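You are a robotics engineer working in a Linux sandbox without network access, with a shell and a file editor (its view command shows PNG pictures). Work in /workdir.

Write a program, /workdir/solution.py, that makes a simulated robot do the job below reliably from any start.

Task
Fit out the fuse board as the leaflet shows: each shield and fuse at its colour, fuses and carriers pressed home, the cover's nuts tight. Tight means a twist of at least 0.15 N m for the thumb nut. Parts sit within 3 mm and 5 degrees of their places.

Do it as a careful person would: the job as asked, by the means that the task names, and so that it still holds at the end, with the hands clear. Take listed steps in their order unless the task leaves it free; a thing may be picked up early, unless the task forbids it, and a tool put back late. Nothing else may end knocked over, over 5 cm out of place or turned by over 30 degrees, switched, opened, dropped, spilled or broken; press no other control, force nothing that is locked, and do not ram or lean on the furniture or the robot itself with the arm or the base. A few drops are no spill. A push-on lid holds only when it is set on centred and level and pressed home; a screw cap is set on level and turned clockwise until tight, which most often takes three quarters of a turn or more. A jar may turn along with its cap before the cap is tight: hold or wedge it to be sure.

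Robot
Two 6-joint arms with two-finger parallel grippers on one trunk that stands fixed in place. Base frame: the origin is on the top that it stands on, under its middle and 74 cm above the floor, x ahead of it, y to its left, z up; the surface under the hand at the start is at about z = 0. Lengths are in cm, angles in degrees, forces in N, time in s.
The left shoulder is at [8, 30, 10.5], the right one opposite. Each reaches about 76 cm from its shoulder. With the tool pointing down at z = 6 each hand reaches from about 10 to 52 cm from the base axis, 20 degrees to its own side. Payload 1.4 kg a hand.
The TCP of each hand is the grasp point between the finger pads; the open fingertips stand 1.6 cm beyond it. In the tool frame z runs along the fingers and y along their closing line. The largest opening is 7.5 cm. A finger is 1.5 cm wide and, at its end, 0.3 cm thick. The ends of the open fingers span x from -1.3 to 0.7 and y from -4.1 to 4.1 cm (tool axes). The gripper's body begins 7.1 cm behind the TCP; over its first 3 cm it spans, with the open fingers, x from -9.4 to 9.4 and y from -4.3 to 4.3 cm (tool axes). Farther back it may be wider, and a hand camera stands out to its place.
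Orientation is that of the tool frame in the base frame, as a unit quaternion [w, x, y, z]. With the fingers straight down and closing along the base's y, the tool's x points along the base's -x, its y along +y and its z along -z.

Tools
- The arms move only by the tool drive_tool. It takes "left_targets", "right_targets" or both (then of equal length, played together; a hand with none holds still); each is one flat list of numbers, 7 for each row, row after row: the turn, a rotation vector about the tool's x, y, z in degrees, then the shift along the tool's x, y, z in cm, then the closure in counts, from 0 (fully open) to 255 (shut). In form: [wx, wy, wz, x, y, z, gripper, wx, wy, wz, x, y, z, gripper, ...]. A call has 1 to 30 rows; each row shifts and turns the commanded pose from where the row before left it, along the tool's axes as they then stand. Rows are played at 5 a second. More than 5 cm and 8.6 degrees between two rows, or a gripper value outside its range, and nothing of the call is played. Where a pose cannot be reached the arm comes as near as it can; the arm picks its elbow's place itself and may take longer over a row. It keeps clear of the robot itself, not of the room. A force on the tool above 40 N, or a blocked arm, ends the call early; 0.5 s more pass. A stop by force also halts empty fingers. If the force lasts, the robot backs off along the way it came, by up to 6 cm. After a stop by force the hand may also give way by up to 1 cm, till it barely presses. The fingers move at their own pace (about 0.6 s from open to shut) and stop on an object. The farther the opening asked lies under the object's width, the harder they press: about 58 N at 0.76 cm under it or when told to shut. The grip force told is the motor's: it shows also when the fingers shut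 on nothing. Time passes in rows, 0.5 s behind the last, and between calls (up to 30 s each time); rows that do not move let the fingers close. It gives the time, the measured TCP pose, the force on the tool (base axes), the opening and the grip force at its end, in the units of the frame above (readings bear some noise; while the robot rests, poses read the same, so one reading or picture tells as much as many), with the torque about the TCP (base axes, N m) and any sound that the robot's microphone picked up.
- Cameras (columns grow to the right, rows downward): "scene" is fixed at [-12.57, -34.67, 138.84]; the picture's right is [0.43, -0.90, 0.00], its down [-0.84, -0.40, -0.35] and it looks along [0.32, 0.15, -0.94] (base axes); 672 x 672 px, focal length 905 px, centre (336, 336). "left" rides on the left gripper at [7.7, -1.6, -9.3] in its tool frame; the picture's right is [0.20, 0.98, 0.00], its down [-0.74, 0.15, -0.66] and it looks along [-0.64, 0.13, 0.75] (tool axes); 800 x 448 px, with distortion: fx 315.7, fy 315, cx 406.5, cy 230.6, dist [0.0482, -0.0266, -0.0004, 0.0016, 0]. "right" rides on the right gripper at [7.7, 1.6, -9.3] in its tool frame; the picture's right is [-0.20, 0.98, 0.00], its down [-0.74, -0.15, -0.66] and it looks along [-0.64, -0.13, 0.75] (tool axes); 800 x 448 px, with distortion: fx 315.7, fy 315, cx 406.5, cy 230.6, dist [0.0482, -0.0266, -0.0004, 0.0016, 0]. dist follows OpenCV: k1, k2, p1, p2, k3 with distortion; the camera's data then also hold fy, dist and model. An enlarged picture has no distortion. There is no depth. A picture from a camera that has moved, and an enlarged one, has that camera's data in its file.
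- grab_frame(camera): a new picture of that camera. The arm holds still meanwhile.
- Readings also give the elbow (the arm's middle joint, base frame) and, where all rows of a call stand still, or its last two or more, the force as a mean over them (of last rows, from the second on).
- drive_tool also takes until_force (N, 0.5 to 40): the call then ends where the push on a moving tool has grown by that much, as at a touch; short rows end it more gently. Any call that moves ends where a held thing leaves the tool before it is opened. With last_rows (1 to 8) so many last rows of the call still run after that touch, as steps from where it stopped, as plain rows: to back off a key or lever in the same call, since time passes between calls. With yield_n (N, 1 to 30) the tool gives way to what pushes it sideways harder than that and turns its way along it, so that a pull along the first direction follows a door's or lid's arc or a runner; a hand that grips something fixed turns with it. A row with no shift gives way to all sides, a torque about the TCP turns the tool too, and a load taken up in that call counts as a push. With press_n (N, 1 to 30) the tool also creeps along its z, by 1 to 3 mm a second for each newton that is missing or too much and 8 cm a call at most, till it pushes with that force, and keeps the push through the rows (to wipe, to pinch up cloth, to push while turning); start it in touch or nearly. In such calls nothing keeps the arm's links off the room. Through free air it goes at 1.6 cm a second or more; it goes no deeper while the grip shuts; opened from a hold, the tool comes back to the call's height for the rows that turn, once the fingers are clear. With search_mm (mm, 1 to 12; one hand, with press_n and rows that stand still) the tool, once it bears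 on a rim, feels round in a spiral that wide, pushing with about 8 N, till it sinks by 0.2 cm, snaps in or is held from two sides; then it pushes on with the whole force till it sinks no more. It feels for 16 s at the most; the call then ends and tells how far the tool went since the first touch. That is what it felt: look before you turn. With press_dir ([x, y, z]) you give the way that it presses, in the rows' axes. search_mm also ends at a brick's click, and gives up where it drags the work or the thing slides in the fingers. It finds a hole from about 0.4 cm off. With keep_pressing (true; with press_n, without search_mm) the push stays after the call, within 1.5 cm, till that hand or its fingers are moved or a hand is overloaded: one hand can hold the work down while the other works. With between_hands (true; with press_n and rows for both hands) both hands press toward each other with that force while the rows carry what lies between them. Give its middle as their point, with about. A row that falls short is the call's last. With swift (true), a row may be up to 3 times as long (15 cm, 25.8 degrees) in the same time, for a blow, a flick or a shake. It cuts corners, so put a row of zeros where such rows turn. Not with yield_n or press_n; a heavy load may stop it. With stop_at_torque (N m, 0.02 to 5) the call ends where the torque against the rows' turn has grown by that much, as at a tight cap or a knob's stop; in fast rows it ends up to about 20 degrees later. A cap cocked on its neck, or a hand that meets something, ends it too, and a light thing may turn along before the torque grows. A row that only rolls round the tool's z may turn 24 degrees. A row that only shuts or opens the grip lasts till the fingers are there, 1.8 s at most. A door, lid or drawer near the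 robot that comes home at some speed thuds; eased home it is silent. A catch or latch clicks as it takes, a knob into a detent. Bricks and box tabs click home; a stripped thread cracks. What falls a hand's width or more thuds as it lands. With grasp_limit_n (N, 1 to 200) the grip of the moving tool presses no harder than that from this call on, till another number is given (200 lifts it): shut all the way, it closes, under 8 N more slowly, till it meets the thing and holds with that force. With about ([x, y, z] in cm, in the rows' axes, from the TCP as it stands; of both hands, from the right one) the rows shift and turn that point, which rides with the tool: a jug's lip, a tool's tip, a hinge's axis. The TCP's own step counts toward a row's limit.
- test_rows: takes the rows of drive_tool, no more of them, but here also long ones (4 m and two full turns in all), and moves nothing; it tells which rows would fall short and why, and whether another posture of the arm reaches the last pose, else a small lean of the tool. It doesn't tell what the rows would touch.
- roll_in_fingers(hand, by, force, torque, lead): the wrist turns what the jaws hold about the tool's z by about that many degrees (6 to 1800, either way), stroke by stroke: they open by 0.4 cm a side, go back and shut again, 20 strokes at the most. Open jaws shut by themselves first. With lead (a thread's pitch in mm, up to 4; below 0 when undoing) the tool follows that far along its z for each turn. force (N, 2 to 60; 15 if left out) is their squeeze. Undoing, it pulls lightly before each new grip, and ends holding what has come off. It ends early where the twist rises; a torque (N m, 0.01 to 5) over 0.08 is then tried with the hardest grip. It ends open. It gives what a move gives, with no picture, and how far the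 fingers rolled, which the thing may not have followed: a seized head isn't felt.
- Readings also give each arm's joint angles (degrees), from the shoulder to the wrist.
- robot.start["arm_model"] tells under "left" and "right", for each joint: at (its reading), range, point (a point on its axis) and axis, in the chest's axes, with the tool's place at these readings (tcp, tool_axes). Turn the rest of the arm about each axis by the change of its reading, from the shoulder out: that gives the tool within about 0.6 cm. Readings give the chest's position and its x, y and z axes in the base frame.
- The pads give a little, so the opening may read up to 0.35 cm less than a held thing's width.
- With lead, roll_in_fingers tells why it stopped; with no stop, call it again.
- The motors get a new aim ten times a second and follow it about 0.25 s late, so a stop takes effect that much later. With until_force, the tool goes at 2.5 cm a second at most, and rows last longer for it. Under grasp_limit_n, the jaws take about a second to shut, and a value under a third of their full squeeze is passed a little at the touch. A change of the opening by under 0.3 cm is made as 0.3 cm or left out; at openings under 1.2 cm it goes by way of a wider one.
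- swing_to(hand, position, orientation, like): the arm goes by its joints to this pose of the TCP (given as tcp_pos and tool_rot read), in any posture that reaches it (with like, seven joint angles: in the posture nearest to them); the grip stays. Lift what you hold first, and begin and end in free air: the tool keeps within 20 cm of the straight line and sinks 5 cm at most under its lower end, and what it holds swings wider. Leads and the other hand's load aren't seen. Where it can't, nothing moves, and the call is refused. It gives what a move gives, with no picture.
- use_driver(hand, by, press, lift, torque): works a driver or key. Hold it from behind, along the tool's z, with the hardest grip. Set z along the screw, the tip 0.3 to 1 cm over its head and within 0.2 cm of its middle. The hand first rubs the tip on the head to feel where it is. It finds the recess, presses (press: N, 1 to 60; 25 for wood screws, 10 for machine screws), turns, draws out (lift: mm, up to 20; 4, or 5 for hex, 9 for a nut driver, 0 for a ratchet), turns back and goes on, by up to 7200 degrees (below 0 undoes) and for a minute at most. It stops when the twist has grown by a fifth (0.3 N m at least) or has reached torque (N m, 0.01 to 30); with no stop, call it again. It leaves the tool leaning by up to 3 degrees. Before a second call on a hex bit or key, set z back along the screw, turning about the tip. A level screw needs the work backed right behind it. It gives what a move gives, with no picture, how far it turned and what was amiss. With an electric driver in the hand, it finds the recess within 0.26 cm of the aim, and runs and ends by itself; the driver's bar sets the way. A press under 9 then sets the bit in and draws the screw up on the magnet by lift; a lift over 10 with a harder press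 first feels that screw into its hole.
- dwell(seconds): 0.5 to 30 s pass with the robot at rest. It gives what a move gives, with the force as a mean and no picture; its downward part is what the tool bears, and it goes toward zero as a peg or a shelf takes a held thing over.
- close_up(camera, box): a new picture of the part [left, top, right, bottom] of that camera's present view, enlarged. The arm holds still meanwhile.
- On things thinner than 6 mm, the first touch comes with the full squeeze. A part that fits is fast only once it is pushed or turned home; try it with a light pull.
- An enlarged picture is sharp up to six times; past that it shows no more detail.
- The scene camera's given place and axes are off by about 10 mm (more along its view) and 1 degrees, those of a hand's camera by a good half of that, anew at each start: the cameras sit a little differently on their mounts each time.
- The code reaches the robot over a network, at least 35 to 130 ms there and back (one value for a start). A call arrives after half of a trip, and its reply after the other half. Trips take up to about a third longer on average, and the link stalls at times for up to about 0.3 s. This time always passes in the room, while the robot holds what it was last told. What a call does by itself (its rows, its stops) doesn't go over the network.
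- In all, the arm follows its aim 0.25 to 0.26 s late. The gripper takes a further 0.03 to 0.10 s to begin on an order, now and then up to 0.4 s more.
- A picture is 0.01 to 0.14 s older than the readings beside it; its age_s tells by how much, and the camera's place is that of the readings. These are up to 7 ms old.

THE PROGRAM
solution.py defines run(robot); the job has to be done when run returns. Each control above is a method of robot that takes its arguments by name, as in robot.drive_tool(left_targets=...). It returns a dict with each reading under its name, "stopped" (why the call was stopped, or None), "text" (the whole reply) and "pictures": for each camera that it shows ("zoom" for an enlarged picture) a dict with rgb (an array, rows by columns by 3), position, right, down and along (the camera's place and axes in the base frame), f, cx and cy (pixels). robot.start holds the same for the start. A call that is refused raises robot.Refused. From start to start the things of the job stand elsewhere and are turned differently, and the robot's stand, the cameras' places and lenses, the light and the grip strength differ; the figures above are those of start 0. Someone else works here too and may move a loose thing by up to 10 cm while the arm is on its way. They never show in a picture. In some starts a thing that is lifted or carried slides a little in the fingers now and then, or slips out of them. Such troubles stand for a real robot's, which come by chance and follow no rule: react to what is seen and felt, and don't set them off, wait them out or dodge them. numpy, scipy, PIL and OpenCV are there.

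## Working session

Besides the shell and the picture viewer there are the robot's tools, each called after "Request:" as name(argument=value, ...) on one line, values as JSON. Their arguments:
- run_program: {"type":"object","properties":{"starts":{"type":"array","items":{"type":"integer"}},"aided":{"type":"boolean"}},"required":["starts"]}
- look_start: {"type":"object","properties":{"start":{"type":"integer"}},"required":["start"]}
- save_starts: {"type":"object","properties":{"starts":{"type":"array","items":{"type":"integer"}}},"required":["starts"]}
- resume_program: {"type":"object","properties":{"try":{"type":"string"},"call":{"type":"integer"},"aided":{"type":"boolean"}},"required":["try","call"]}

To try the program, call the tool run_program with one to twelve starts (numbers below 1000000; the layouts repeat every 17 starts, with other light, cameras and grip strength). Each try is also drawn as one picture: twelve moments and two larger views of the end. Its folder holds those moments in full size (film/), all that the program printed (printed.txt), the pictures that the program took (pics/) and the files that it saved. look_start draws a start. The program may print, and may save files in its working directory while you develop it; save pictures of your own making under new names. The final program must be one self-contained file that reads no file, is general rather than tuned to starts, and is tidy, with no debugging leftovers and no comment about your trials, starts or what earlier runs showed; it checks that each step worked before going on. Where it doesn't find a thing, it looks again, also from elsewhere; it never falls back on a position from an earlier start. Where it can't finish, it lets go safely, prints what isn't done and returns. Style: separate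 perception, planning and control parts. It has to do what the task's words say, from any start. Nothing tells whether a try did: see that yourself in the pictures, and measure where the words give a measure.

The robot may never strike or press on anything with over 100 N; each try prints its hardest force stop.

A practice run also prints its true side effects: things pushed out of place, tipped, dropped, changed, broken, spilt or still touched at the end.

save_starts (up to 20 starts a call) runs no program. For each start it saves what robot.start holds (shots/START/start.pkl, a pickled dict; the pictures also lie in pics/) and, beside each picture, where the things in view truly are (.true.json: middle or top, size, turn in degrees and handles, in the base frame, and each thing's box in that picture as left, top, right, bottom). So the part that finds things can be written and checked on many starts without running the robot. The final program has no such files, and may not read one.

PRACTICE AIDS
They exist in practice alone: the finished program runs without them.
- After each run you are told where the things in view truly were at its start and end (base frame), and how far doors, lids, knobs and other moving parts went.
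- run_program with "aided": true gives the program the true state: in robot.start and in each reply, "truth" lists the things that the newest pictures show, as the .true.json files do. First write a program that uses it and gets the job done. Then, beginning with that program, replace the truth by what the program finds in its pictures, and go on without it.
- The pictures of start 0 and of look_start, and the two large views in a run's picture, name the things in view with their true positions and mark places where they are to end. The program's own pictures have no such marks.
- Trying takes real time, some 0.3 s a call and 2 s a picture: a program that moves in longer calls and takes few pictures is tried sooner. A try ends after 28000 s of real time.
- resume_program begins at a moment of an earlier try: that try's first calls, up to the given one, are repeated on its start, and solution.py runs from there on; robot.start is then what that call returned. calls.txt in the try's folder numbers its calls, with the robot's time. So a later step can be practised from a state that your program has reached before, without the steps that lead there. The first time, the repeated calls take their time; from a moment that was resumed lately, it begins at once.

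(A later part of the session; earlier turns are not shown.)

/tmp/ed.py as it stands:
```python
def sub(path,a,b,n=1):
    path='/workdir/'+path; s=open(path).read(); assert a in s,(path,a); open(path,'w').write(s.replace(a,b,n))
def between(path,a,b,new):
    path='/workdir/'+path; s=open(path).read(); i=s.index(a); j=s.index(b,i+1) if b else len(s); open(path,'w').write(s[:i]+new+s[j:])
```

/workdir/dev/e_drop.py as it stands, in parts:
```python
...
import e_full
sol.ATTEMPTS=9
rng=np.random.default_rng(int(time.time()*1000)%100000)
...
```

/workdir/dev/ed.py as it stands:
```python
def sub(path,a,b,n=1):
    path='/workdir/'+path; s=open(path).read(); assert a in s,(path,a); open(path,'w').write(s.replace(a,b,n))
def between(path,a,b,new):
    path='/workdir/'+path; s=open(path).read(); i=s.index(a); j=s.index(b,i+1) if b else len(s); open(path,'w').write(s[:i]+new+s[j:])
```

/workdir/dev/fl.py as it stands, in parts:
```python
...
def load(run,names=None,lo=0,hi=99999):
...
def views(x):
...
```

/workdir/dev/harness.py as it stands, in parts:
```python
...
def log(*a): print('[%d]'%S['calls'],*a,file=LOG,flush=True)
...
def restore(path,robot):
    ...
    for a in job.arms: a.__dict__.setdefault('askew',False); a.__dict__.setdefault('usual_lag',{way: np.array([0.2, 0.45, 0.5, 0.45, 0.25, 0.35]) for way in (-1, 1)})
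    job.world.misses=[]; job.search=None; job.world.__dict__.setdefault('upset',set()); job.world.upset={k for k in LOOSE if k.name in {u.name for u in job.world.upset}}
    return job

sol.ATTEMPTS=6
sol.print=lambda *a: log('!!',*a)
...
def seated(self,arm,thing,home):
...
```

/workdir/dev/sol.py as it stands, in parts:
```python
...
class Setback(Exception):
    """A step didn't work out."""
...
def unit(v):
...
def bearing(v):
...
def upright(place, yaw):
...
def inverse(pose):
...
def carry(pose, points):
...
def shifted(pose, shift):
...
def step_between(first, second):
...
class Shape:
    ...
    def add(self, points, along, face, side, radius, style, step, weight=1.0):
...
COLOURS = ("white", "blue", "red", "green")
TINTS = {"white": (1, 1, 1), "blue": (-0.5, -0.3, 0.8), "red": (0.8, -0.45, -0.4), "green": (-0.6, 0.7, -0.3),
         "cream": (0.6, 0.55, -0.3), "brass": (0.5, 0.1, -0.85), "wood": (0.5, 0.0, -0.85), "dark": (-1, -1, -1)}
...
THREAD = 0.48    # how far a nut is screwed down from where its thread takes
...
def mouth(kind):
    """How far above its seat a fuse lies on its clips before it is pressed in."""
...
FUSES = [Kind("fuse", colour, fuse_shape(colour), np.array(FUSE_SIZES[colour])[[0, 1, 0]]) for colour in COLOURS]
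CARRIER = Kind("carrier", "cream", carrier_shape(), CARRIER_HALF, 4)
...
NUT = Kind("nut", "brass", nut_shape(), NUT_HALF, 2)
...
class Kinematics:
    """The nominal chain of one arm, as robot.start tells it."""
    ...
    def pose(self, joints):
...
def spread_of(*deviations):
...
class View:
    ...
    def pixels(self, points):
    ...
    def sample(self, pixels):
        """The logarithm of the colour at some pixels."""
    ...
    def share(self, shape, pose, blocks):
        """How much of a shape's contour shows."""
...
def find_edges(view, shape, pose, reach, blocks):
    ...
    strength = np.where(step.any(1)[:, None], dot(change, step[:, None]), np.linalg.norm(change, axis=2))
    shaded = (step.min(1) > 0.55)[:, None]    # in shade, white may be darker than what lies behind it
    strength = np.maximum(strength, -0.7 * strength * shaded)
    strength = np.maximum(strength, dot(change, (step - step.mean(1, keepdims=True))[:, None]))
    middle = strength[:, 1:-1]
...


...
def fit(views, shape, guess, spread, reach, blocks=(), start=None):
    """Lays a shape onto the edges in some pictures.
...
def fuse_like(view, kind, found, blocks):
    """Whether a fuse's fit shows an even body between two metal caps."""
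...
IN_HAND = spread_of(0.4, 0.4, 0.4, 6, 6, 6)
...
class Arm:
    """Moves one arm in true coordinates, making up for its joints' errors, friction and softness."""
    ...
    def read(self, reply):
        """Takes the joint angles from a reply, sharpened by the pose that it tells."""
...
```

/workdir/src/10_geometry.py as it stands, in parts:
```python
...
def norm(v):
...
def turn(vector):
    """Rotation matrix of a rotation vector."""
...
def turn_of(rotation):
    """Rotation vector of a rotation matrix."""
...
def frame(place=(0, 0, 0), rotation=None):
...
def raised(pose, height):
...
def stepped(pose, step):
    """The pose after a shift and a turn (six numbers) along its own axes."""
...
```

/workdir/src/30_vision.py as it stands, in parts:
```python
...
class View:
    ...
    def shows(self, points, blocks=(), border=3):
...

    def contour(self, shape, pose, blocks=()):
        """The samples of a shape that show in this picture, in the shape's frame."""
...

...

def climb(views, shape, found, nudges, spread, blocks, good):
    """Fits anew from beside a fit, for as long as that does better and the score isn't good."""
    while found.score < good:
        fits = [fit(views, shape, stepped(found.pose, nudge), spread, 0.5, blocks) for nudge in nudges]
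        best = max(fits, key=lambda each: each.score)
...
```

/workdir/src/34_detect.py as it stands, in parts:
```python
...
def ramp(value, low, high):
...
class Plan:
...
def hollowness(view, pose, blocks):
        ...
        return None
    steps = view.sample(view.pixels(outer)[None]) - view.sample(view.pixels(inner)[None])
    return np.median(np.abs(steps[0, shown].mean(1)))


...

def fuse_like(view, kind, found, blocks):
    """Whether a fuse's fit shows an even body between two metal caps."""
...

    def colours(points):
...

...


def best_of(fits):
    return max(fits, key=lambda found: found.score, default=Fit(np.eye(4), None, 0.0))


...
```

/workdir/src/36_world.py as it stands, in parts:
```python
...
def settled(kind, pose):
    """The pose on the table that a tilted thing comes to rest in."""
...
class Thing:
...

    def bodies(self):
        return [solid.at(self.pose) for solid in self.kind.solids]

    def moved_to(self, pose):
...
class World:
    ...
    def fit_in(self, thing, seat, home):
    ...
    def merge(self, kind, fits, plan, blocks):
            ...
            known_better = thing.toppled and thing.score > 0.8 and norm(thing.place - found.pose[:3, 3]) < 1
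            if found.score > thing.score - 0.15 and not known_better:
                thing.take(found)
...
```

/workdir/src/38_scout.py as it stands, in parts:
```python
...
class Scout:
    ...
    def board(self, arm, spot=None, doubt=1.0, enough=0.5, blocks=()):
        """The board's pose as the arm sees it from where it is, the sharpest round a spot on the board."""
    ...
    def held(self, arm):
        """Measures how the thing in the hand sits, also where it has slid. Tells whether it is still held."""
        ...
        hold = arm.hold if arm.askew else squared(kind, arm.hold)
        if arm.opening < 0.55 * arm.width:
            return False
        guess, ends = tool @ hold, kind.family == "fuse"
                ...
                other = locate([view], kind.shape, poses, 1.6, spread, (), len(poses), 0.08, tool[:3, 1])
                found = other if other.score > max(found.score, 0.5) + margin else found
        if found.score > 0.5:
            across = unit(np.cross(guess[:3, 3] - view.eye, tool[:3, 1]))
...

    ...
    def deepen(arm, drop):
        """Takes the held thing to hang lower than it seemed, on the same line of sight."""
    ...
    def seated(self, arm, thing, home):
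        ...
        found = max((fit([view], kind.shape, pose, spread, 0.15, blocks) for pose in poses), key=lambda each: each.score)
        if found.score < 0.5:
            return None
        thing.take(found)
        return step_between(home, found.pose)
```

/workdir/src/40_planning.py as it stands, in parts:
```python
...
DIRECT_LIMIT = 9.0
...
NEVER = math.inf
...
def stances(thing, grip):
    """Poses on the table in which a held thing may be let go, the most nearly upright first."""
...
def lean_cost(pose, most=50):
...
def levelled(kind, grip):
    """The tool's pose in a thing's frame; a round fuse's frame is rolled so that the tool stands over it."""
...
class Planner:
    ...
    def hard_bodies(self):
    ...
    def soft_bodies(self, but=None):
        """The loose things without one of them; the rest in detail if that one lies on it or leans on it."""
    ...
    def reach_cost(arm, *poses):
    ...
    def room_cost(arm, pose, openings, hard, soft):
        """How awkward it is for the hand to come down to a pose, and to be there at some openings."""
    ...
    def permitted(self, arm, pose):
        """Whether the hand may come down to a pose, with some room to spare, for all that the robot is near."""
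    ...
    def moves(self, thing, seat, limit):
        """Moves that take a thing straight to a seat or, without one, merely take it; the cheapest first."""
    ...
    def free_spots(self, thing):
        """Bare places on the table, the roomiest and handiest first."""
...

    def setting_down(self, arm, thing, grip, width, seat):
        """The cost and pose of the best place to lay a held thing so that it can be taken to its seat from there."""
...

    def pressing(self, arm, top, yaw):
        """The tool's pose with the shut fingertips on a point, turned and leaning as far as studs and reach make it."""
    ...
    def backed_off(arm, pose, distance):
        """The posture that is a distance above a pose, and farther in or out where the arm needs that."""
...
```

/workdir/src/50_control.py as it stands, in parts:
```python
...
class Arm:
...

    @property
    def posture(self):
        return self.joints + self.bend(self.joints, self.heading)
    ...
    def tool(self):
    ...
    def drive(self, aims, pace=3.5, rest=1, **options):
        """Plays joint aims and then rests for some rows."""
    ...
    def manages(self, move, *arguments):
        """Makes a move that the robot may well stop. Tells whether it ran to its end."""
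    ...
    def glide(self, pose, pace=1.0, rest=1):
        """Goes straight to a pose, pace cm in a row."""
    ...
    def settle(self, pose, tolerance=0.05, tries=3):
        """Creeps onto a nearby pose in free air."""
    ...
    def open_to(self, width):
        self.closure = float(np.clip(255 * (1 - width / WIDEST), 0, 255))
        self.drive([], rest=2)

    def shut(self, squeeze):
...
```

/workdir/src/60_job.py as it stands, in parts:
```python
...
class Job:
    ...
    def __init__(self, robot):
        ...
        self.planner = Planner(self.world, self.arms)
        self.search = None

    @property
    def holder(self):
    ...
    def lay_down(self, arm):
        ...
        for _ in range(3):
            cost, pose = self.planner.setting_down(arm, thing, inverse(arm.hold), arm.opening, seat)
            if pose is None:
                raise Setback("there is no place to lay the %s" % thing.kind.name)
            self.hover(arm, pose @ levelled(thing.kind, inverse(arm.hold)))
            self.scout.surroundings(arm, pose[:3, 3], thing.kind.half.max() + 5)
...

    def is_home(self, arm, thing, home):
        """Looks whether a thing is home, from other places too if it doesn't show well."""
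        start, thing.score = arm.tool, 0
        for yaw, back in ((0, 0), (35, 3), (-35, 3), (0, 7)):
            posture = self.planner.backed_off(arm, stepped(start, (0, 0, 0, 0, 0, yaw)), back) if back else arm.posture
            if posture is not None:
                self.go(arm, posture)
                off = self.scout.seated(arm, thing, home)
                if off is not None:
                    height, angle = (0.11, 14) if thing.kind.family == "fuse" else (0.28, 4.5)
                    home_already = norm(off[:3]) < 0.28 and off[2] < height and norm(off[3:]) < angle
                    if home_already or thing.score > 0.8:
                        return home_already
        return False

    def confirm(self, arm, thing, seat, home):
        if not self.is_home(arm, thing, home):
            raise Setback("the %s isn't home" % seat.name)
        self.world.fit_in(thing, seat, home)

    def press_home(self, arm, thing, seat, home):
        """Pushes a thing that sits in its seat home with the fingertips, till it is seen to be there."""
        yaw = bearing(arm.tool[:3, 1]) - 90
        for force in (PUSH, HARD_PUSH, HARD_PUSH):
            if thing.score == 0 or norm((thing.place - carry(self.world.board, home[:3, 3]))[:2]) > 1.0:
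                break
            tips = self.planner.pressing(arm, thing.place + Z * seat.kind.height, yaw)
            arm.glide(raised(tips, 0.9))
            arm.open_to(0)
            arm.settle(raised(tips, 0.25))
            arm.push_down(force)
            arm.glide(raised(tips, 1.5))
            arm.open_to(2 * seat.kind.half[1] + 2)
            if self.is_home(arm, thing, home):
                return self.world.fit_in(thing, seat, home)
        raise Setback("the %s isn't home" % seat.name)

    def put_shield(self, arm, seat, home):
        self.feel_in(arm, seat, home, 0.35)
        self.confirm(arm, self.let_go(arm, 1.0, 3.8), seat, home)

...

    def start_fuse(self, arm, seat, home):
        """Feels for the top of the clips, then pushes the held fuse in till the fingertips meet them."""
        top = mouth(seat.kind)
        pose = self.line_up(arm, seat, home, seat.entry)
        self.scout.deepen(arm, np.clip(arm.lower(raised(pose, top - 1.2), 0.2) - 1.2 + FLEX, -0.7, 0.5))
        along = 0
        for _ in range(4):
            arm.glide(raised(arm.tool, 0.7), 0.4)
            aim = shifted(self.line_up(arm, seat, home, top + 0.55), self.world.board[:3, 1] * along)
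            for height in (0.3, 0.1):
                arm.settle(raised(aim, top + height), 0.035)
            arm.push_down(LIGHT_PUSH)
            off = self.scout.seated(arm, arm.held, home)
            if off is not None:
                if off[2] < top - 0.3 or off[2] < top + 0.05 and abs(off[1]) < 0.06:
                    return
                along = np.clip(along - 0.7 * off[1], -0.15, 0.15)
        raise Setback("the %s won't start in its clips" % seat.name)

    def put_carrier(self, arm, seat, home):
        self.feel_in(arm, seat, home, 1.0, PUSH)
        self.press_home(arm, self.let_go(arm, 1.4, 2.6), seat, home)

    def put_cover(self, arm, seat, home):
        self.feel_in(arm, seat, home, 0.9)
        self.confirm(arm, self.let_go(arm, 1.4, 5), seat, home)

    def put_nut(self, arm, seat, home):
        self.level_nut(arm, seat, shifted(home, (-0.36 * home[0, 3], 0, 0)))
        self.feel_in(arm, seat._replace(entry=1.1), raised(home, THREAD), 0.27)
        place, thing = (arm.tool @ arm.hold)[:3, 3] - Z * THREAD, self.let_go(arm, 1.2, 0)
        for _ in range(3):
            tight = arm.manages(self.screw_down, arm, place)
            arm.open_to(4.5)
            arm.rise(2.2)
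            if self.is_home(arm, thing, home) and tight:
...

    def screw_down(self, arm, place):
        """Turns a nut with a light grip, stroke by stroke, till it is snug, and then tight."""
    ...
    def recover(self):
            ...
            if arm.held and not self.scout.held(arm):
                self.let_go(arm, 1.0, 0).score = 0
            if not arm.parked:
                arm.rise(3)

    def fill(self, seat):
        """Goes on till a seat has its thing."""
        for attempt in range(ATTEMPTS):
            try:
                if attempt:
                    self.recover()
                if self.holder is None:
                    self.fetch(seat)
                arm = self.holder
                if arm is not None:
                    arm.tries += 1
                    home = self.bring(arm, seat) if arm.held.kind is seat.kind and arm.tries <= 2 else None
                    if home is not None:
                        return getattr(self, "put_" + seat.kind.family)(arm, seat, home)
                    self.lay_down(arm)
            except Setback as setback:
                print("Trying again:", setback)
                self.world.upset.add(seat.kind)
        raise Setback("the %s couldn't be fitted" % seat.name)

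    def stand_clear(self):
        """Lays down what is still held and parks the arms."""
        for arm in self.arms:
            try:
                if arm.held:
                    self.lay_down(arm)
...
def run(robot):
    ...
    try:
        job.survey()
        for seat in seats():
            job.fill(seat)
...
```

```bash
cd /workdir; cat > dev/t_body.py <<'Q'
import sys,glob,re,os; sys.path.insert(0,'/workdir/dev')
from fl import *
res=[]
for d in sorted(glob.glob('/workdir/runs/07*')+glob.glob('/workdir/runs/06[79]*')):
    r=os.path.basename(d); log=open(d+'/log.txt').read()
    for x in load(r,['seated']):
        if x[3] and 'fuse' in x[3]:
            kind=next(k for k in FUSES if k.name==x[3]); v=views(x)[0]; f=x[5]
            m=re.search(r'\[%d\] >> seated \w+ fuse (None|\[[^\]]*\]) \[\(\[([^\]]*)\]'%x[1],log); tr=np.array(m[2].split(','),float)
            radius,length=kind.half[:2]
            front=unit(carry(inverse(f.pose),v.eye)*(1,0,1))*radius
            col=np.median(v.sample(v.pixels(carry(f.pose,front+np.outer(np.linspace(-1,1,9),Y*(length-0.62))))[None])[0],axis=0)
            base=upright((*f.pose[:2,3],f.pose[2,3]),bearing(f.pose[:3,1])-90)
            away=-np.sign(carry(inverse(base),v.eye)[0])
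            res.append((kind.colour,tr[2]>6,f.score,col[0]-col[1],col[2]-col[1],col.mean()-np.median(v.log),fuse_like(v,kind,f,()),r,x[1]))
for c in COLOURS:
    for ok in (True,False):
        R=np.array([x[2:7] for x in res if x[0]==c and x[1]==ok],float)
        if len(R): print(c,ok,len(R),'\n',np.percentile(R,[0,3,50,97,100],axis=0),R[:,4].mean())
print([(x[7],x[8],round(x[2],2),round(float(x[5]),2)) for x in res if x[0]=='white' and x[1] and x[5]<0.45])
Q
python3 dev/t_body.py; python3 - <<'Q'
import pickle,sys,glob,re
sys.path.insert(0,'/workdir/dev')
from fl import *
st=pickle.load(open('/workdir/shots/0/start.pkl','rb')); K={s:Kinematics(st,s) for s in('left','right')}
E=[]
for d in sorted(glob.glob('runs/0[67]*')):
    try: f=open(d+'/lag.pkl','rb')
    except: continue
    L=[]
    while True:
        try: L.append(pickle.load(f))
        except EOFError: break
    for a,b in zip(L,L[1:]):
        if 'start_fuse' in a[8] and 'settle' in a[8] and b[0]-a[0]>3 and 'line_up' not in a[8]:
            p,q=K[a[1]].pose(a[5]),K[a[1]].pose(b[3]); e=step_between(p,q)[:3]+a[9][:3]; E.append((np.hypot(*e[:2]),e,a[7],d[-12:],a[0]))
print(np.percentile([e[0] for e in E],[50,80,90,95,99]))
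for e in sorted(E,key=lambda e:-e[0])[:8]: print(e[1:])
Q
```

```text
white True 65 
 [[ 0.5  -0.01 -0.26 -0.5   1.  ]
 [ 0.64 -0.   -0.16  0.56  1.  ]
 [ 0.89  0.03 -0.1   0.89  1.  ]
 [ 0.95  0.09 -0.06  1.19  1.  ]
 [ 0.95  0.33 -0.04  1.23  1.  ]] 1.0
white False 12 
 [[ 0.4   0.17 -0.31 -0.31  0.  ]
 [ 0.41  0.17 -0.31 -0.3   0.  ]
 [ 0.49  0.37 -0.28 -0.2   1.  ]
 [ 0.61  0.42 -0.11  0.17  1.  ]
 [ 0.61  0.42 -0.1   0.18  1.  ]] 0.6666666666666666
blue True 44 
 [[ 0.24 -0.43  0.28  0.08  1.  ]
 [ 0.72 -0.42  0.32  0.12  1.  ]
 [ 0.89 -0.3   0.44  0.34  1.  ]
 [ 0.95 -0.18  0.49  0.44  1.  ]
 [ 0.95 -0.14  0.51  0.45  1.  ]] 1.0
red True 39 
 [[ 0.24  0.76 -0.29 -0.07  1.  ]
 [ 0.76  0.77 -0.23 -0.04  1.  ]
 [ 0.86  0.98 -0.14  0.24  1.  ]
 [ 0.92  1.13 -0.09  0.31  1.  ]
 [ 0.92  1.18 -0.08  0.31  1.  ]] 1.0
green True 39 
 [[ 0.73 -0.74 -0.62 -0.17  1.  ]
 [ 0.76 -0.73 -0.61 -0.12  1.  ]
 [ 0.85 -0.65 -0.52  0.13  1.  ]
 [ 0.91 -0.48 -0.44  0.26  1.  ]
 [ 0.92 -0.46 -0.44  0.28  1.  ]] 1.0
[('070_start131', 357, np.float64(0.5), -0.5)]
[0.25 0.41 0.47 0.49 0.65]
(array([-0.26,  0.72,  0.97]), 'green fuse', '070_start135', 889)
(array([-0.66,  0.24,  1.03]), 'green fuse', '062_start115', 704)
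(array([-0.45, -0.25,  0.52]), 'white fuse', '070_start135', 446)
(array([-0.04,  0.5 ,  0.68]), 'green fuse', '062_start118', 641)
(array([-0.15, -0.47,  0.99]), 'green fuse', '070_start134', 664)
(array([-0.49, -0.01,  0.65]), 'blue fuse', '062_start116', 500)
(array([ 0.03, -0.49,  0.72]), 'green fuse', '070_start130', 643)
(array([-0.47, -0.1 ,  0.65]), 'blue fuse', '069_start126', 560)
```

```bash
cd /workdir; python3 - <<'Q'
import glob,re,collections,numpy as np
np.set_printoptions(precision=2,suppress=True,linewidth=200)
D=collections.defaultdict(list)
for d in sorted(glob.glob('runs/0[5-7]*')):
    try: t=open(d+'/log.txt').read()
    except: continue
    for m in re.finditer(r'seated [lr] ([\d.]+) .*\n.*>> seated (?:\w+ (?=fuse|shield))?(\w+) ',t): D[m[2]].append(float(m[1]))
for k,v in D.items(): print(k,len(v),np.percentile(v,[0,3,10,25,50]))
Q
grep -n "tilt" src/*.py | grep -v "for tilt" | cut -c1-140; grep -n "class Setback" -A3 src/*.py
```

```text
shield 162 [0.59 0.65 0.73 0.82 0.92]
fuse 361 [0.17 0.45 0.75 0.82 0.87]
carrier 143 [0.27 0.44 0.57 0.68 0.73]
cover 35 [0.38 0.39 0.5  0.69 0.73]
nut 61 [0.25 0.59 0.75 0.78 0.8 ]
src/36_world.py:25:    """The pose on the table that a tilted thing comes to rest in."""
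src/36_world.py:65:    def tilt(self):
src/40_planning.py:113:        rotations = [turn(turn_of(thing.tilt) * share) for share in (0, 0.25, 0.5, 1)]
src/00_head.py:20:class Setback(Exception):
src/00_head.py-21-    """A step didn't work out."""
src/00_head.py-22-
```

```bash
cd /workdir; rm -rf src_bak70; cp -r src src_bak70; cp dev/sol.py dev/sol_old.py; python3 - <<'Q'
import sys; sys.path.insert(0,'/workdir/dev')
from ed import *
sub('src/30_vision.py','''    shaded = (step.min(1) > 0.55)[:, None]    # in shade, white may be darker than what lies behind it
    strength = np.maximum(strength, -0.7 * strength * shaded)
''','''    pale = (step[:, :2].min(1) > 0.5)[:, None]    # in shade, white and cream may be darker than what lies behind them
    strength = np.maximum(strength, -0.4 * change.sum(2) * pale)
''')
Q
python3 build.py; cat > dev/t_pale.py <<'Q'
import sys,glob,re,os; sys.path.insert(0,'/workdir/dev')
from fl import *
import sol, sol_old
R={}
for d in sorted(glob.glob('/workdir/runs/07*')):
    r=os.path.basename(d)
    for x in load(r,['seated','held','thing']):
        if x[3]=='carrier':
            v=views(x)[0]; f=x[5]; bl=x[6]
            sp=spread_of(.3,.3,.3,2,2,2) if x[0]=='seated' else IN_HAND
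            a=sol_old.fit([v],CARRIER.shape,f.pose,sp,0.15,bl); b=sol.fit([v],CARRIER.shape,f.pose,sp,0.15,bl)
            R.setdefault(x[0],[]).append((a.score,b.score,*np.abs(step_between(a.pose,b.pose))))
            if x[0]=='seated':
                for s in(1,-1):
                    p=shifted(f.pose,Y*3.4*s)
                    if v.share(CARRIER.shape,p,bl)>0.3 and s<0:
                        a=sol_old.fit([v],CARRIER.shape,p,sp,0.15,bl); b=sol.fit([v],CARRIER.shape,p,sp,0.15,bl)
                        R.setdefault('empty',[]).append((a.score,b.score,*np.abs(step_between(p,b.pose))))
for k,v in R.items(): print(k,len(v),'\n',np.percentile(v,[3,10,50,90,100],axis=0))
Q
python3 dev/t_pale.py
```

```text
thing 63 
 [[0.86 0.86 0.   0.   0.   0.   0.   0.  ]
 [0.88 0.89 0.   0.   0.   0.   0.   0.  ]
 [0.97 0.96 0.   0.   0.   0.   0.   0.  ]
 [0.97 0.97 0.02 0.   0.03 0.19 0.23 0.13]
 [0.97 0.97 0.04 0.02 0.09 0.94 1.61 0.39]]
held 139 
 [[0.53 0.56 0.   0.   0.   0.   0.   0.  ]
 [0.73 0.79 0.   0.   0.   0.   0.   0.  ]
 [0.87 0.92 0.   0.   0.   0.04 0.06 0.04]
 [0.94 0.95 0.02 0.01 0.03 0.21 0.64 0.23]
 [0.96 0.96 0.08 0.05 0.17 1.06 3.02 0.37]]
seated 25 
 [[0.7  0.84 0.   0.   0.   0.   0.   0.  ]
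 [0.78 0.86 0.   0.   0.   0.   0.   0.  ]
 [0.93 0.93 0.   0.   0.   0.   0.   0.  ]
 [0.95 0.95 0.03 0.01 0.02 0.34 2.2  0.18]
 [0.97 0.97 0.04 0.02 0.02 0.6  3.35 0.4 ]]
empty 25 
 [[0.01 0.02 0.   0.   0.   0.03 0.01 0.05]
 [0.05 0.09 0.01 0.01 0.   0.05 0.02 0.07]
 [0.15 0.21 0.05 0.07 0.03 0.45 0.13 0.35]
 [0.28 0.33 0.21 0.11 0.23 1.82 0.27 0.96]
 [0.37 0.38 0.35 0.16 0.27 2.86 0.61 1.48]]
```

```bash
cd /workdir; python3 - <<'Q'
import sys; sys.path.insert(0,'/workdir/dev')
from ed import *
# in-hand alternatives must show as much of their outline
sub('src/38_scout.py','''                found = other if other.score > max(found.score, 0.5) + margin else found
''','''                shown, usual = (len(view.contour(kind.shape, pose).index) for pose in (other.pose, guess))
                found = other if other.score * ramp(shown, 0, 0.75 * usual + 1) > max(found.score, 0.5) + margin else found
''')
sub('src/38_scout.py','''        if found.score < 0.5:
            return None
        thing.take(found)
''','''        if found.score < 0.5 or kind.family == "fuse" and not stands_out(view, kind, found):
            return None
        thing.take(found)
''')
between('src/34_detect.py','def fuse_like','def best_of','''def facing_side(view, kind, found):
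    """The point on a fuse's waist that faces the camera, in the fuse's frame."""
    return unit(carry(inverse(found.pose), view.eye) * (1, 0, 1)) * kind.half[0]


def body_colours(view, kind, found):
    points = facing_side(view, kind, found) + np.outer(np.linspace(-1, 1, 9), Y * (kind.half[1] - 0.62))
    return view.colours(carry(found.pose, points))


def fuse_like(view, kind, found, blocks):
    """Whether a fuse's fit shows an even body between two metal caps."""
    light = body_colours(view, kind, found).mean(1)
    likely = kind.colour != "white" or np.median(np.abs(light - np.median(light))) < 0.1
    arc = np.array([turn(Y * angle) @ facing_side(view, kind, found) for angle in (-45, -22, 0, 22, 45)])
    for way in (-Y, Y):
        cap, body = (carry(found.pose, arc + way * (kind.half[1] - back)) for back in (0.25, 0.75))
        shown = view.shows(cap, blocks)
        if shown.any() and np.linalg.norm(view.colours(cap) - view.colours(body), axis=1)[shown].mean() < 0.17:
            likely = False
    return likely


def stands_out(view, kind, found):
    """Whether a fuse's fit has the fuse's colour against the board, which fills most of the view."""
    step = np.median(body_colours(view, kind, found), axis=0) - np.median(view.log[::8, ::8], axis=(0, 1))
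    return step @ unit(np.array(TINTS[kind.colour])) > (0.55 if kind.colour == "white" else 0.12)


''')
sub('src/34_detect.py','''    steps = view.sample(view.pixels(outer)[None]) - view.sample(view.pixels(inner)[None])
    return np.median(np.abs(steps[0, shown].mean(1)))''','''    return np.median(np.abs((view.colours(outer) - view.colours(inner))[shown].mean(1)))''')
sub('src/30_vision.py','''    def contour(self, shape''','''    def colours(self, points):
        return self.sample(self.pixels(points)[None])[0]

    def contour(self, shape''')
sub('src/30_vision.py','''


def climb''','''

def climb''')
# same view, other level
sub('src/36_world.py','''            if found.score > thing.score - 0.15 and not known_better:''','''            doubt = 0.15 if abs(thing.place[2] - found.pose[2, 3]) < 1.5 else -0.02
            if found.score > thing.score - doubt and not known_better:''')
between('src/36_world.py','''    @property
    def tilt''','''    def bodies''','')
# stances
sub('src/40_planning.py','''        rotations = [turn(turn_of(thing.tilt) * share) for share in (0, 0.25, 0.5, 1)]
''','''        tilt = Rotation.align_vectors(-Z, grip[:3, 2])[0].as_rotvec(degrees=True)
        rotations = [turn(tilt * share) for share in (0, 0.25, 0.5, 0.75, 1)]
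''')
between('src/40_planning.py','    def setting_down','    def pressing','''    def setting_down(self, arm, seat):
        """The best pose in which to lay the held thing on the table, as nearly upright as the hand can set it."""
        grip = levelled(arm.held.kind, inverse(arm.hold))
        for stance in stances(arm.held, grip):
            if lean_cost(stance @ grip) < NEVER and carry(stance @ grip, arm.body)[:, 2].min() > 1.3:
                pose = self.laying(arm, stance, grip, seat)
                if pose is not None:
                    return pose
        self.avoided.clear()
        raise Setback("there is no place to lay the %s" % arm.held.kind.name)

    def laying(self, arm, stance, grip, seat):
        """The pose, if any, at the bare place from which the held thing can best be taken on to its seat."""
        thing = arm.held
        spots, costs = self.free_spots(thing)
        placer = min(self.arms, key=lambda each: norm(carry(self.world.board, seat.home[:3, 3]) - each.kin.foot))
        for each in (arm, placer):
            costs = costs + 0.012 * (np.linalg.norm(spots - each.kin.foot, axis=1) - 28) ** 2
        hard, soft, chosen = self.hard_bodies(), self.soft_bodies(thing), []
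        least, best, any_pose = NEVER, None, None
        for spot, spot_cost in sorted(zip(spots, costs), key=lambda pair: pair[1]):
            if spot_cost > least - 1.5 or len(chosen) > (30 if best is None else 5):
                break
            if all(norm(spot - other) > 3.5 for other in chosen):
                chosen.append(spot)
                options = []
                for yaw in range(0, 360, 20):
                    pose = upright((*spot[:2], 0), yaw) @ stance
                    cost = spot_cost + self.reach_cost(arm, pose @ grip, raised(pose @ grip, 3))
                    if cost < least:
                        options.append((cost + self.room_cost(arm, pose @ grip, [arm.opening + 0.8], hard, soft), pose))
                for cost, pose in sorted(options, key=lambda option: option[0]):
                    if cost < least and self.permitted(arm, pose @ grip):
                        any_pose = pose if any_pose is None else any_pose
                        laid = thing.moved_to(settled(thing.kind, pose))
                        onward = next(self.moves(laid, seat if laid.ready else None, min(DIRECT_LIMIT, least - cost)), None)
                        if onward:
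                            least, best = cost + onward.cost, pose
        return any_pose if best is None else best

''')
sub('src/60_job.py','''            cost, pose = self.planner.setting_down(arm, thing, inverse(arm.hold), arm.opening, seat)
            if pose is None:
                raise Setback("there is no place to lay the %s" % thing.kind.name)
''','''            pose = self.planner.setting_down(arm, seat)
''')
# fingers never raise
sub('src/50_control.py','''        self.drive([], rest=2)
''','''        self.manages(self.drive, [], 3.5, 2)
''')
between('src/60_job.py','    def is_home','    def start_fuse','''    def is_home(self, arm, thing, home):
        """Looks whether a thing is home, from other places too if it doesn't show well."""
        start, thing.score = arm.tool, 0
        for yaw, back in ((0, 0), (35, 3), (-35, 3), (0, 7)):
            posture = self.planner.backed_off(arm, stepped(start, (0, 0, 0, 0, 0, yaw)), back) if back else arm.posture
            if posture is not None:
                self.go(arm, posture)
                off = self.scout.seated(arm, thing, home)
                if off is not None:
                    height, angle = (0.11, 14) if thing.kind.family == "fuse" else (0.28, 4.5)
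                    home_already = norm(off[:3]) < 0.28 and off[2] < height and norm(off[3:]) < angle
                    if home_already or thing.score > 0.8:
                        return home_already
        return False

    def is_near(self, thing, home, distance):
        return thing.score > 0 and norm((thing.place - carry(self.world.board, home[:3, 3]))[:2]) < distance

    def press_home(self, arm, thing, home):
        """Pushes a thing that sits in its seat with the fingertips. Tells whether it is then seen to be home."""
        yaw = bearing(arm.tool[:3, 1]) - 90
        for force in (PUSH, HARD_PUSH, HARD_PUSH):
            if not self.is_near(thing, home, 1.0):
                break
            tips = self.planner.pressing(arm, thing.place + Z * thing.kind.height, yaw)
            arm.glide(raised(tips, 0.9))
            arm.open_to(0)
            arm.settle(raised(tips, 0.25))
            arm.push_down(force)
            arm.glide(raised(tips, 1.5))
            arm.open_to(2 * thing.kind.half[1] + 2)
            if self.is_home(arm, thing, home):
                return True
        return False

    def screw_home(self, arm, thing, home):
        """Screws down a nut that sits on its stud. Tells whether it has got tight and is seen to be home."""
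        for _ in range(2):
            if not self.is_near(thing, home, 0.6):
                break
            level = carry(self.world.board, home[:3, 3])[2]
            place = np.r_[thing.place[:2], np.clip(thing.place[2] - THREAD, level, level + 0.3)]
            tight = arm.manages(self.screw_down, arm, place)
            arm.open_to(4.5)
            arm.rise(2.2)
            if self.is_home(arm, thing, home) and tight:
                return True
        return False

    def finish(self, arm, thing, seat, home):
        """Sees a thing home that has been let go in its seat."""
        ways = {"fuse": self.press_home, "carrier": self.press_home, "nut": self.screw_home}
        if not ways.get(thing.kind.family, self.is_home)(arm, thing, home):
            if thing.score > 0 and thing.kind is not NUT:
                self.begun.clear()
            raise Setback("the %s isn't home" % seat.name)
        self.world.fit_in(thing, seat, home)

    def put(self, arm, seat, home):
        thing = arm.held
        self.begun = [(arm, thing, home, arm.posture)] * (2 if thing.kind is NUT else 1)
        getattr(self, "start_" + thing.kind.family)(arm, seat, home)
        self.finish(arm, thing, seat, home)

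    def revisit(self, seat):
        """Goes on with a thing that may have stayed in its seat when the work on it was broken off."""
        arm, thing, home, posture = self.begun.pop()
        self.travel(arm, posture)
        arm.open_to(2 * thing.kind.half[1] + 2)
        self.is_home(arm, thing, home)
        if not self.is_near(thing, home, 1.0):
            self.begun.clear()
            raise Setback("the %s isn't in its seat" % seat.name)
        self.finish(arm, thing, seat, home)

    def start_shield(self, arm, seat, home):
        self.feel_in(arm, seat, home, 0.35)
        self.let_go(arm, 1.0, 3.8)

''')
between('src/60_job.py','    def start_fuse','    def screw_down','''    def start_fuse(self, arm, seat, home):
        """Feels for the top of the clips, then pushes the held fuse in till the fingertips meet them."""
        top = mouth(seat.kind)
        pose = self.line_up(arm, seat, home, seat.entry)
        self.scout.deepen(arm, np.clip(arm.lower(raised(pose, top - 1.2), 0.2) - 1.2 + FLEX, -0.7, 0.5))
        along = 0
        for play in (0.06, 0.07, 0.08, 0.09, 0.1):
            arm.glide(raised(arm.tool, 0.7), 0.4)
            aim = shifted(self.line_up(arm, seat, home, top + 0.55), self.world.board[:3, 1] * along)
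            for height in (0.3, 0.1):
                arm.settle(raised(aim, top + height), 0.035)
            if norm((arm.tool - aim)[:2, 3]) > 0.04 + 0.3 * seat.kind.height:
                continue
            arm.push_down(LIGHT_PUSH)
            off = self.scout.seated(arm, arm.held, home)
            if off is not None:
                if off[2] < top - 0.3 or off[2] < top - 0.05 and abs(off[1]) < play:
                    return self.let_go(arm, 0.9, 0.9 + seat.kind.height)
                along = np.clip(along - 0.7 * off[1], -0.15, 0.15)
        raise Setback("the %s won't start in its clips" % seat.name)

    def start_carrier(self, arm, seat, home):
        self.feel_in(arm, seat, home, 1.0, PUSH)
        self.let_go(arm, 1.4, 2.6)

    def start_cover(self, arm, seat, home):
        self.feel_in(arm, seat, home, 0.9)
        self.let_go(arm, 1.4, 5)

    def start_nut(self, arm, seat, home):
        self.level_nut(arm, seat, shifted(home, (-0.36 * home[0, 3], 0, 0)))
        self.feel_in(arm, seat._replace(entry=1.1), raised(home, THREAD), 0.27)
        self.let_go(arm, 1.2, 0)

''')
between('src/60_job.py','    def fill','    def stand_clear','''    def fill(self, seat):
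        """Goes on till a seat has its thing."""
        self.begun.clear()
        for attempt in range(ATTEMPTS):
            try:
                if attempt:
                    self.recover()
                if self.holder is None and self.begun:
                    return self.revisit(seat)
                self.begun.clear()
                if self.holder is None:
                    self.fetch(seat)
                arm = self.holder
                if arm is not None:
                    arm.tries += 1
                    home = self.bring(arm, seat) if arm.held.kind is seat.kind and arm.tries <= 2 else None
                    if home is not None:
                        return self.put(arm, seat, home)
                    self.lay_down(arm)
            except Setback as setback:
                print("Trying again:", setback)
                self.world.upset.add(seat.kind)
        raise Setback("the %s couldn't be fitted" % seat.name)

''')
sub('src/60_job.py','''        self.search = None

    @property''','''        self.search = None    # the search for a lost thing, where it left off
        self.begun = []    # the times that are left to come back to a seat at which a thing was last had

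    @property''')
sub('src/38_scout.py','''        if arm.opening < 0.55 * arm.width:
            return False''','''        if not 0.55 * arm.width < arm.opening < arm.width + 0.8:
            return False''')
sub('dev/harness.py','job.search=None;','job.search=None; job.begun=[];')
sub('dev/harness.py','sol.ATTEMPTS=6','sol.ATTEMPTS=9')
Q
python3 build.py; python3 lint.py; grep -n "put_\|confirm\|setting_down" dev/harness.py dev/e_full.py dev/e_drop.py dev/e_res.py src/*.py; cat dev/e_drop.py; grep -n "def unit" -A3 src/10_geometry.py
```

```text
src/40_planning.py:317:    def setting_down(self, arm, seat):
src/60_job.py:244:            pose = self.planner.setting_down(arm, seat)
from e_full import *
import e_full
sol.ATTEMPTS=9
rng=np.random.default_rng(int(time.time()*1000)%100000)
D=dict(job=None,armed=False)
P={'shield':.6,'fuse':.6,'carrier':.5,'cover':1,'nut':1}
_f2=Job.fill
def fill2(self,seat):
    D['job']=self; D['armed']=rng.random()<P[seat.kind.family]
    try: _f2(self,seat)
    except Setback as e:
        log('!! FAILED',e,true(NAME(seat.kind)))
        if seat.kind.family=='cover': raise
        self.recover(); self.stand_clear()
Job.fill=fill2
_tr=Arm.traverse
def traverse(self,route):
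    if self.held and D['armed']:
        job=D['job']; p0=self.tool[:3,3]; d=rng.uniform(7,22); path=[]; last=self.posture; B=BOARD.shape.bodies(job.world.board)
        for k,r in enumerate(route):
            for q in np.linspace(last,r,2+int(np.abs(r-last).max()/4))[1:]:
                p=self.kin.pose(q)[:3,3]
                if norm((p-p0)[:2])>d or clearance(np.array([[p[0],p[1],.5]]),B,20)<self.held.kind.half.max()+2: break
                path.append(q)
            else: last=r; continue
            break
        if len(path)>2:
            D['armed']=False; self.get_in_step(); self.follow(path[:-1],2.5,0)
            name=self.held.kind.name
            self.closure=float(np.clip(255*(1-(self.opening+1)/7.5),0,255)); self.follow(path[-1:],2.5,2); self.closure=255; self.drive([],rest=4)
            log('!! DROP',name,self.tool[:3,3]); self.in_step=False
            raise Setback('dropped')
    _tr(self,route)
Arm.traverse=traverse
def run(robot):
    t0=time.time(); sol.run(Spy(robot)); log('real %.0f'%(time.time()-t0))
    L=open('log.txt').read().split('\n'); import builtins
    builtins.print(len([l for l in L if 'DROP' in l]),'drops',[l[:150] for l in L if 'FAILED' in l])
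10:def unit(v):
11-    v = np.asarray(v, float)
12-    return v / np.maximum(np.linalg.norm(v, axis=-1, keepdims=True), 1e-9)
13-
```

```bash
cd /workdir; python3 - <<'Q'
import sys; sys.path.insert(0,'/workdir/dev')
from ed import *
sub('src/60_job.py','for play in (0.06, 0.07, 0.08, 0.09, 0.1):','for leeway in np.linspace(0, 0.04, 5):')
sub('src/60_job.py','off[2] < top - 0.05 and abs(off[1]) < play:','off[2] < top - 0.05 + 2.5 * leeway and abs(off[1]) < 0.06 + leeway:')
sub('src/60_job.py','''                self.let_go(arm, 1.0, 0).score = 0
''','''                self.let_go(arm, 1.0, 0).score = 0
            elif not arm.held and arm.closure == 255:
                arm.open_to(arm.opening + 1)
''')
sub('src/60_job.py','''    def fill(self, seat):''','''    def prepare(self):
        for attempt in range(3):
            try:
                if attempt:
                    self.recover()
                return self.survey()
            except Setback as setback:
                print("Trying again:", setback)
        raise Setback("the table couldn't be surveyed")

    def fill(self, seat):''')
sub('src/60_job.py','        job.survey()\n','        job.prepare()\n')
Q
cat dev/e_full.py; cat > dev/e_fault.py <<'Q'
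from e_full import *
sol.ATTEMPTS=16
rng=np.random.default_rng(int(time.time()*1000)%100000)
_dr=Arm.drive
def drive(self,*a,**k):
    _dr(self,*a,**k)
    names=[]; f=sys._getframe(1)
    while f: names.append(f.f_code.co_name); f=f.f_back
    p=0.04 if ('press_home' in names or 'let_go' in names or 'is_home' in names or 'shut_at' in names) and 'recover' not in names else 0.004
    if rng.random()<p:
        log('!! FAULT',names[:6]); self.aim,self.push,self.in_step=self.joints,np.zeros(6),False
        raise Setback('fault')
Arm.drive=drive
Q
python3 lint.py; python3 build.py e_fault
```

```text
from harness import *
_fill=Job.fill
def fill(self,seat):
    log('==',seat.name,'t %.0f'%S['last'].get('clock',0)); _fill(self,seat); checkpoint(self,seat.name.replace(' ',''))
Job.fill=fill
_survey=Job.survey
def survey(self):
    _survey(self); log('   known',[(t.kind.name,t.place.round(1).tolist(),round(t.score,2)) for t in self.world.things]); checkpoint(self,'survey')
Job.survey=survey
def run(robot):
    t0=time.time(); sol.run(Spy(robot)); log('real %.0f'%(time.time()-t0))
    L=open('log.txt').read().split('\n'); import builtins
    builtins.print(len([l for l in L if 'Trying again' in l]),'setbacks;',[l for l in L if '!!' in l][-1])
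```

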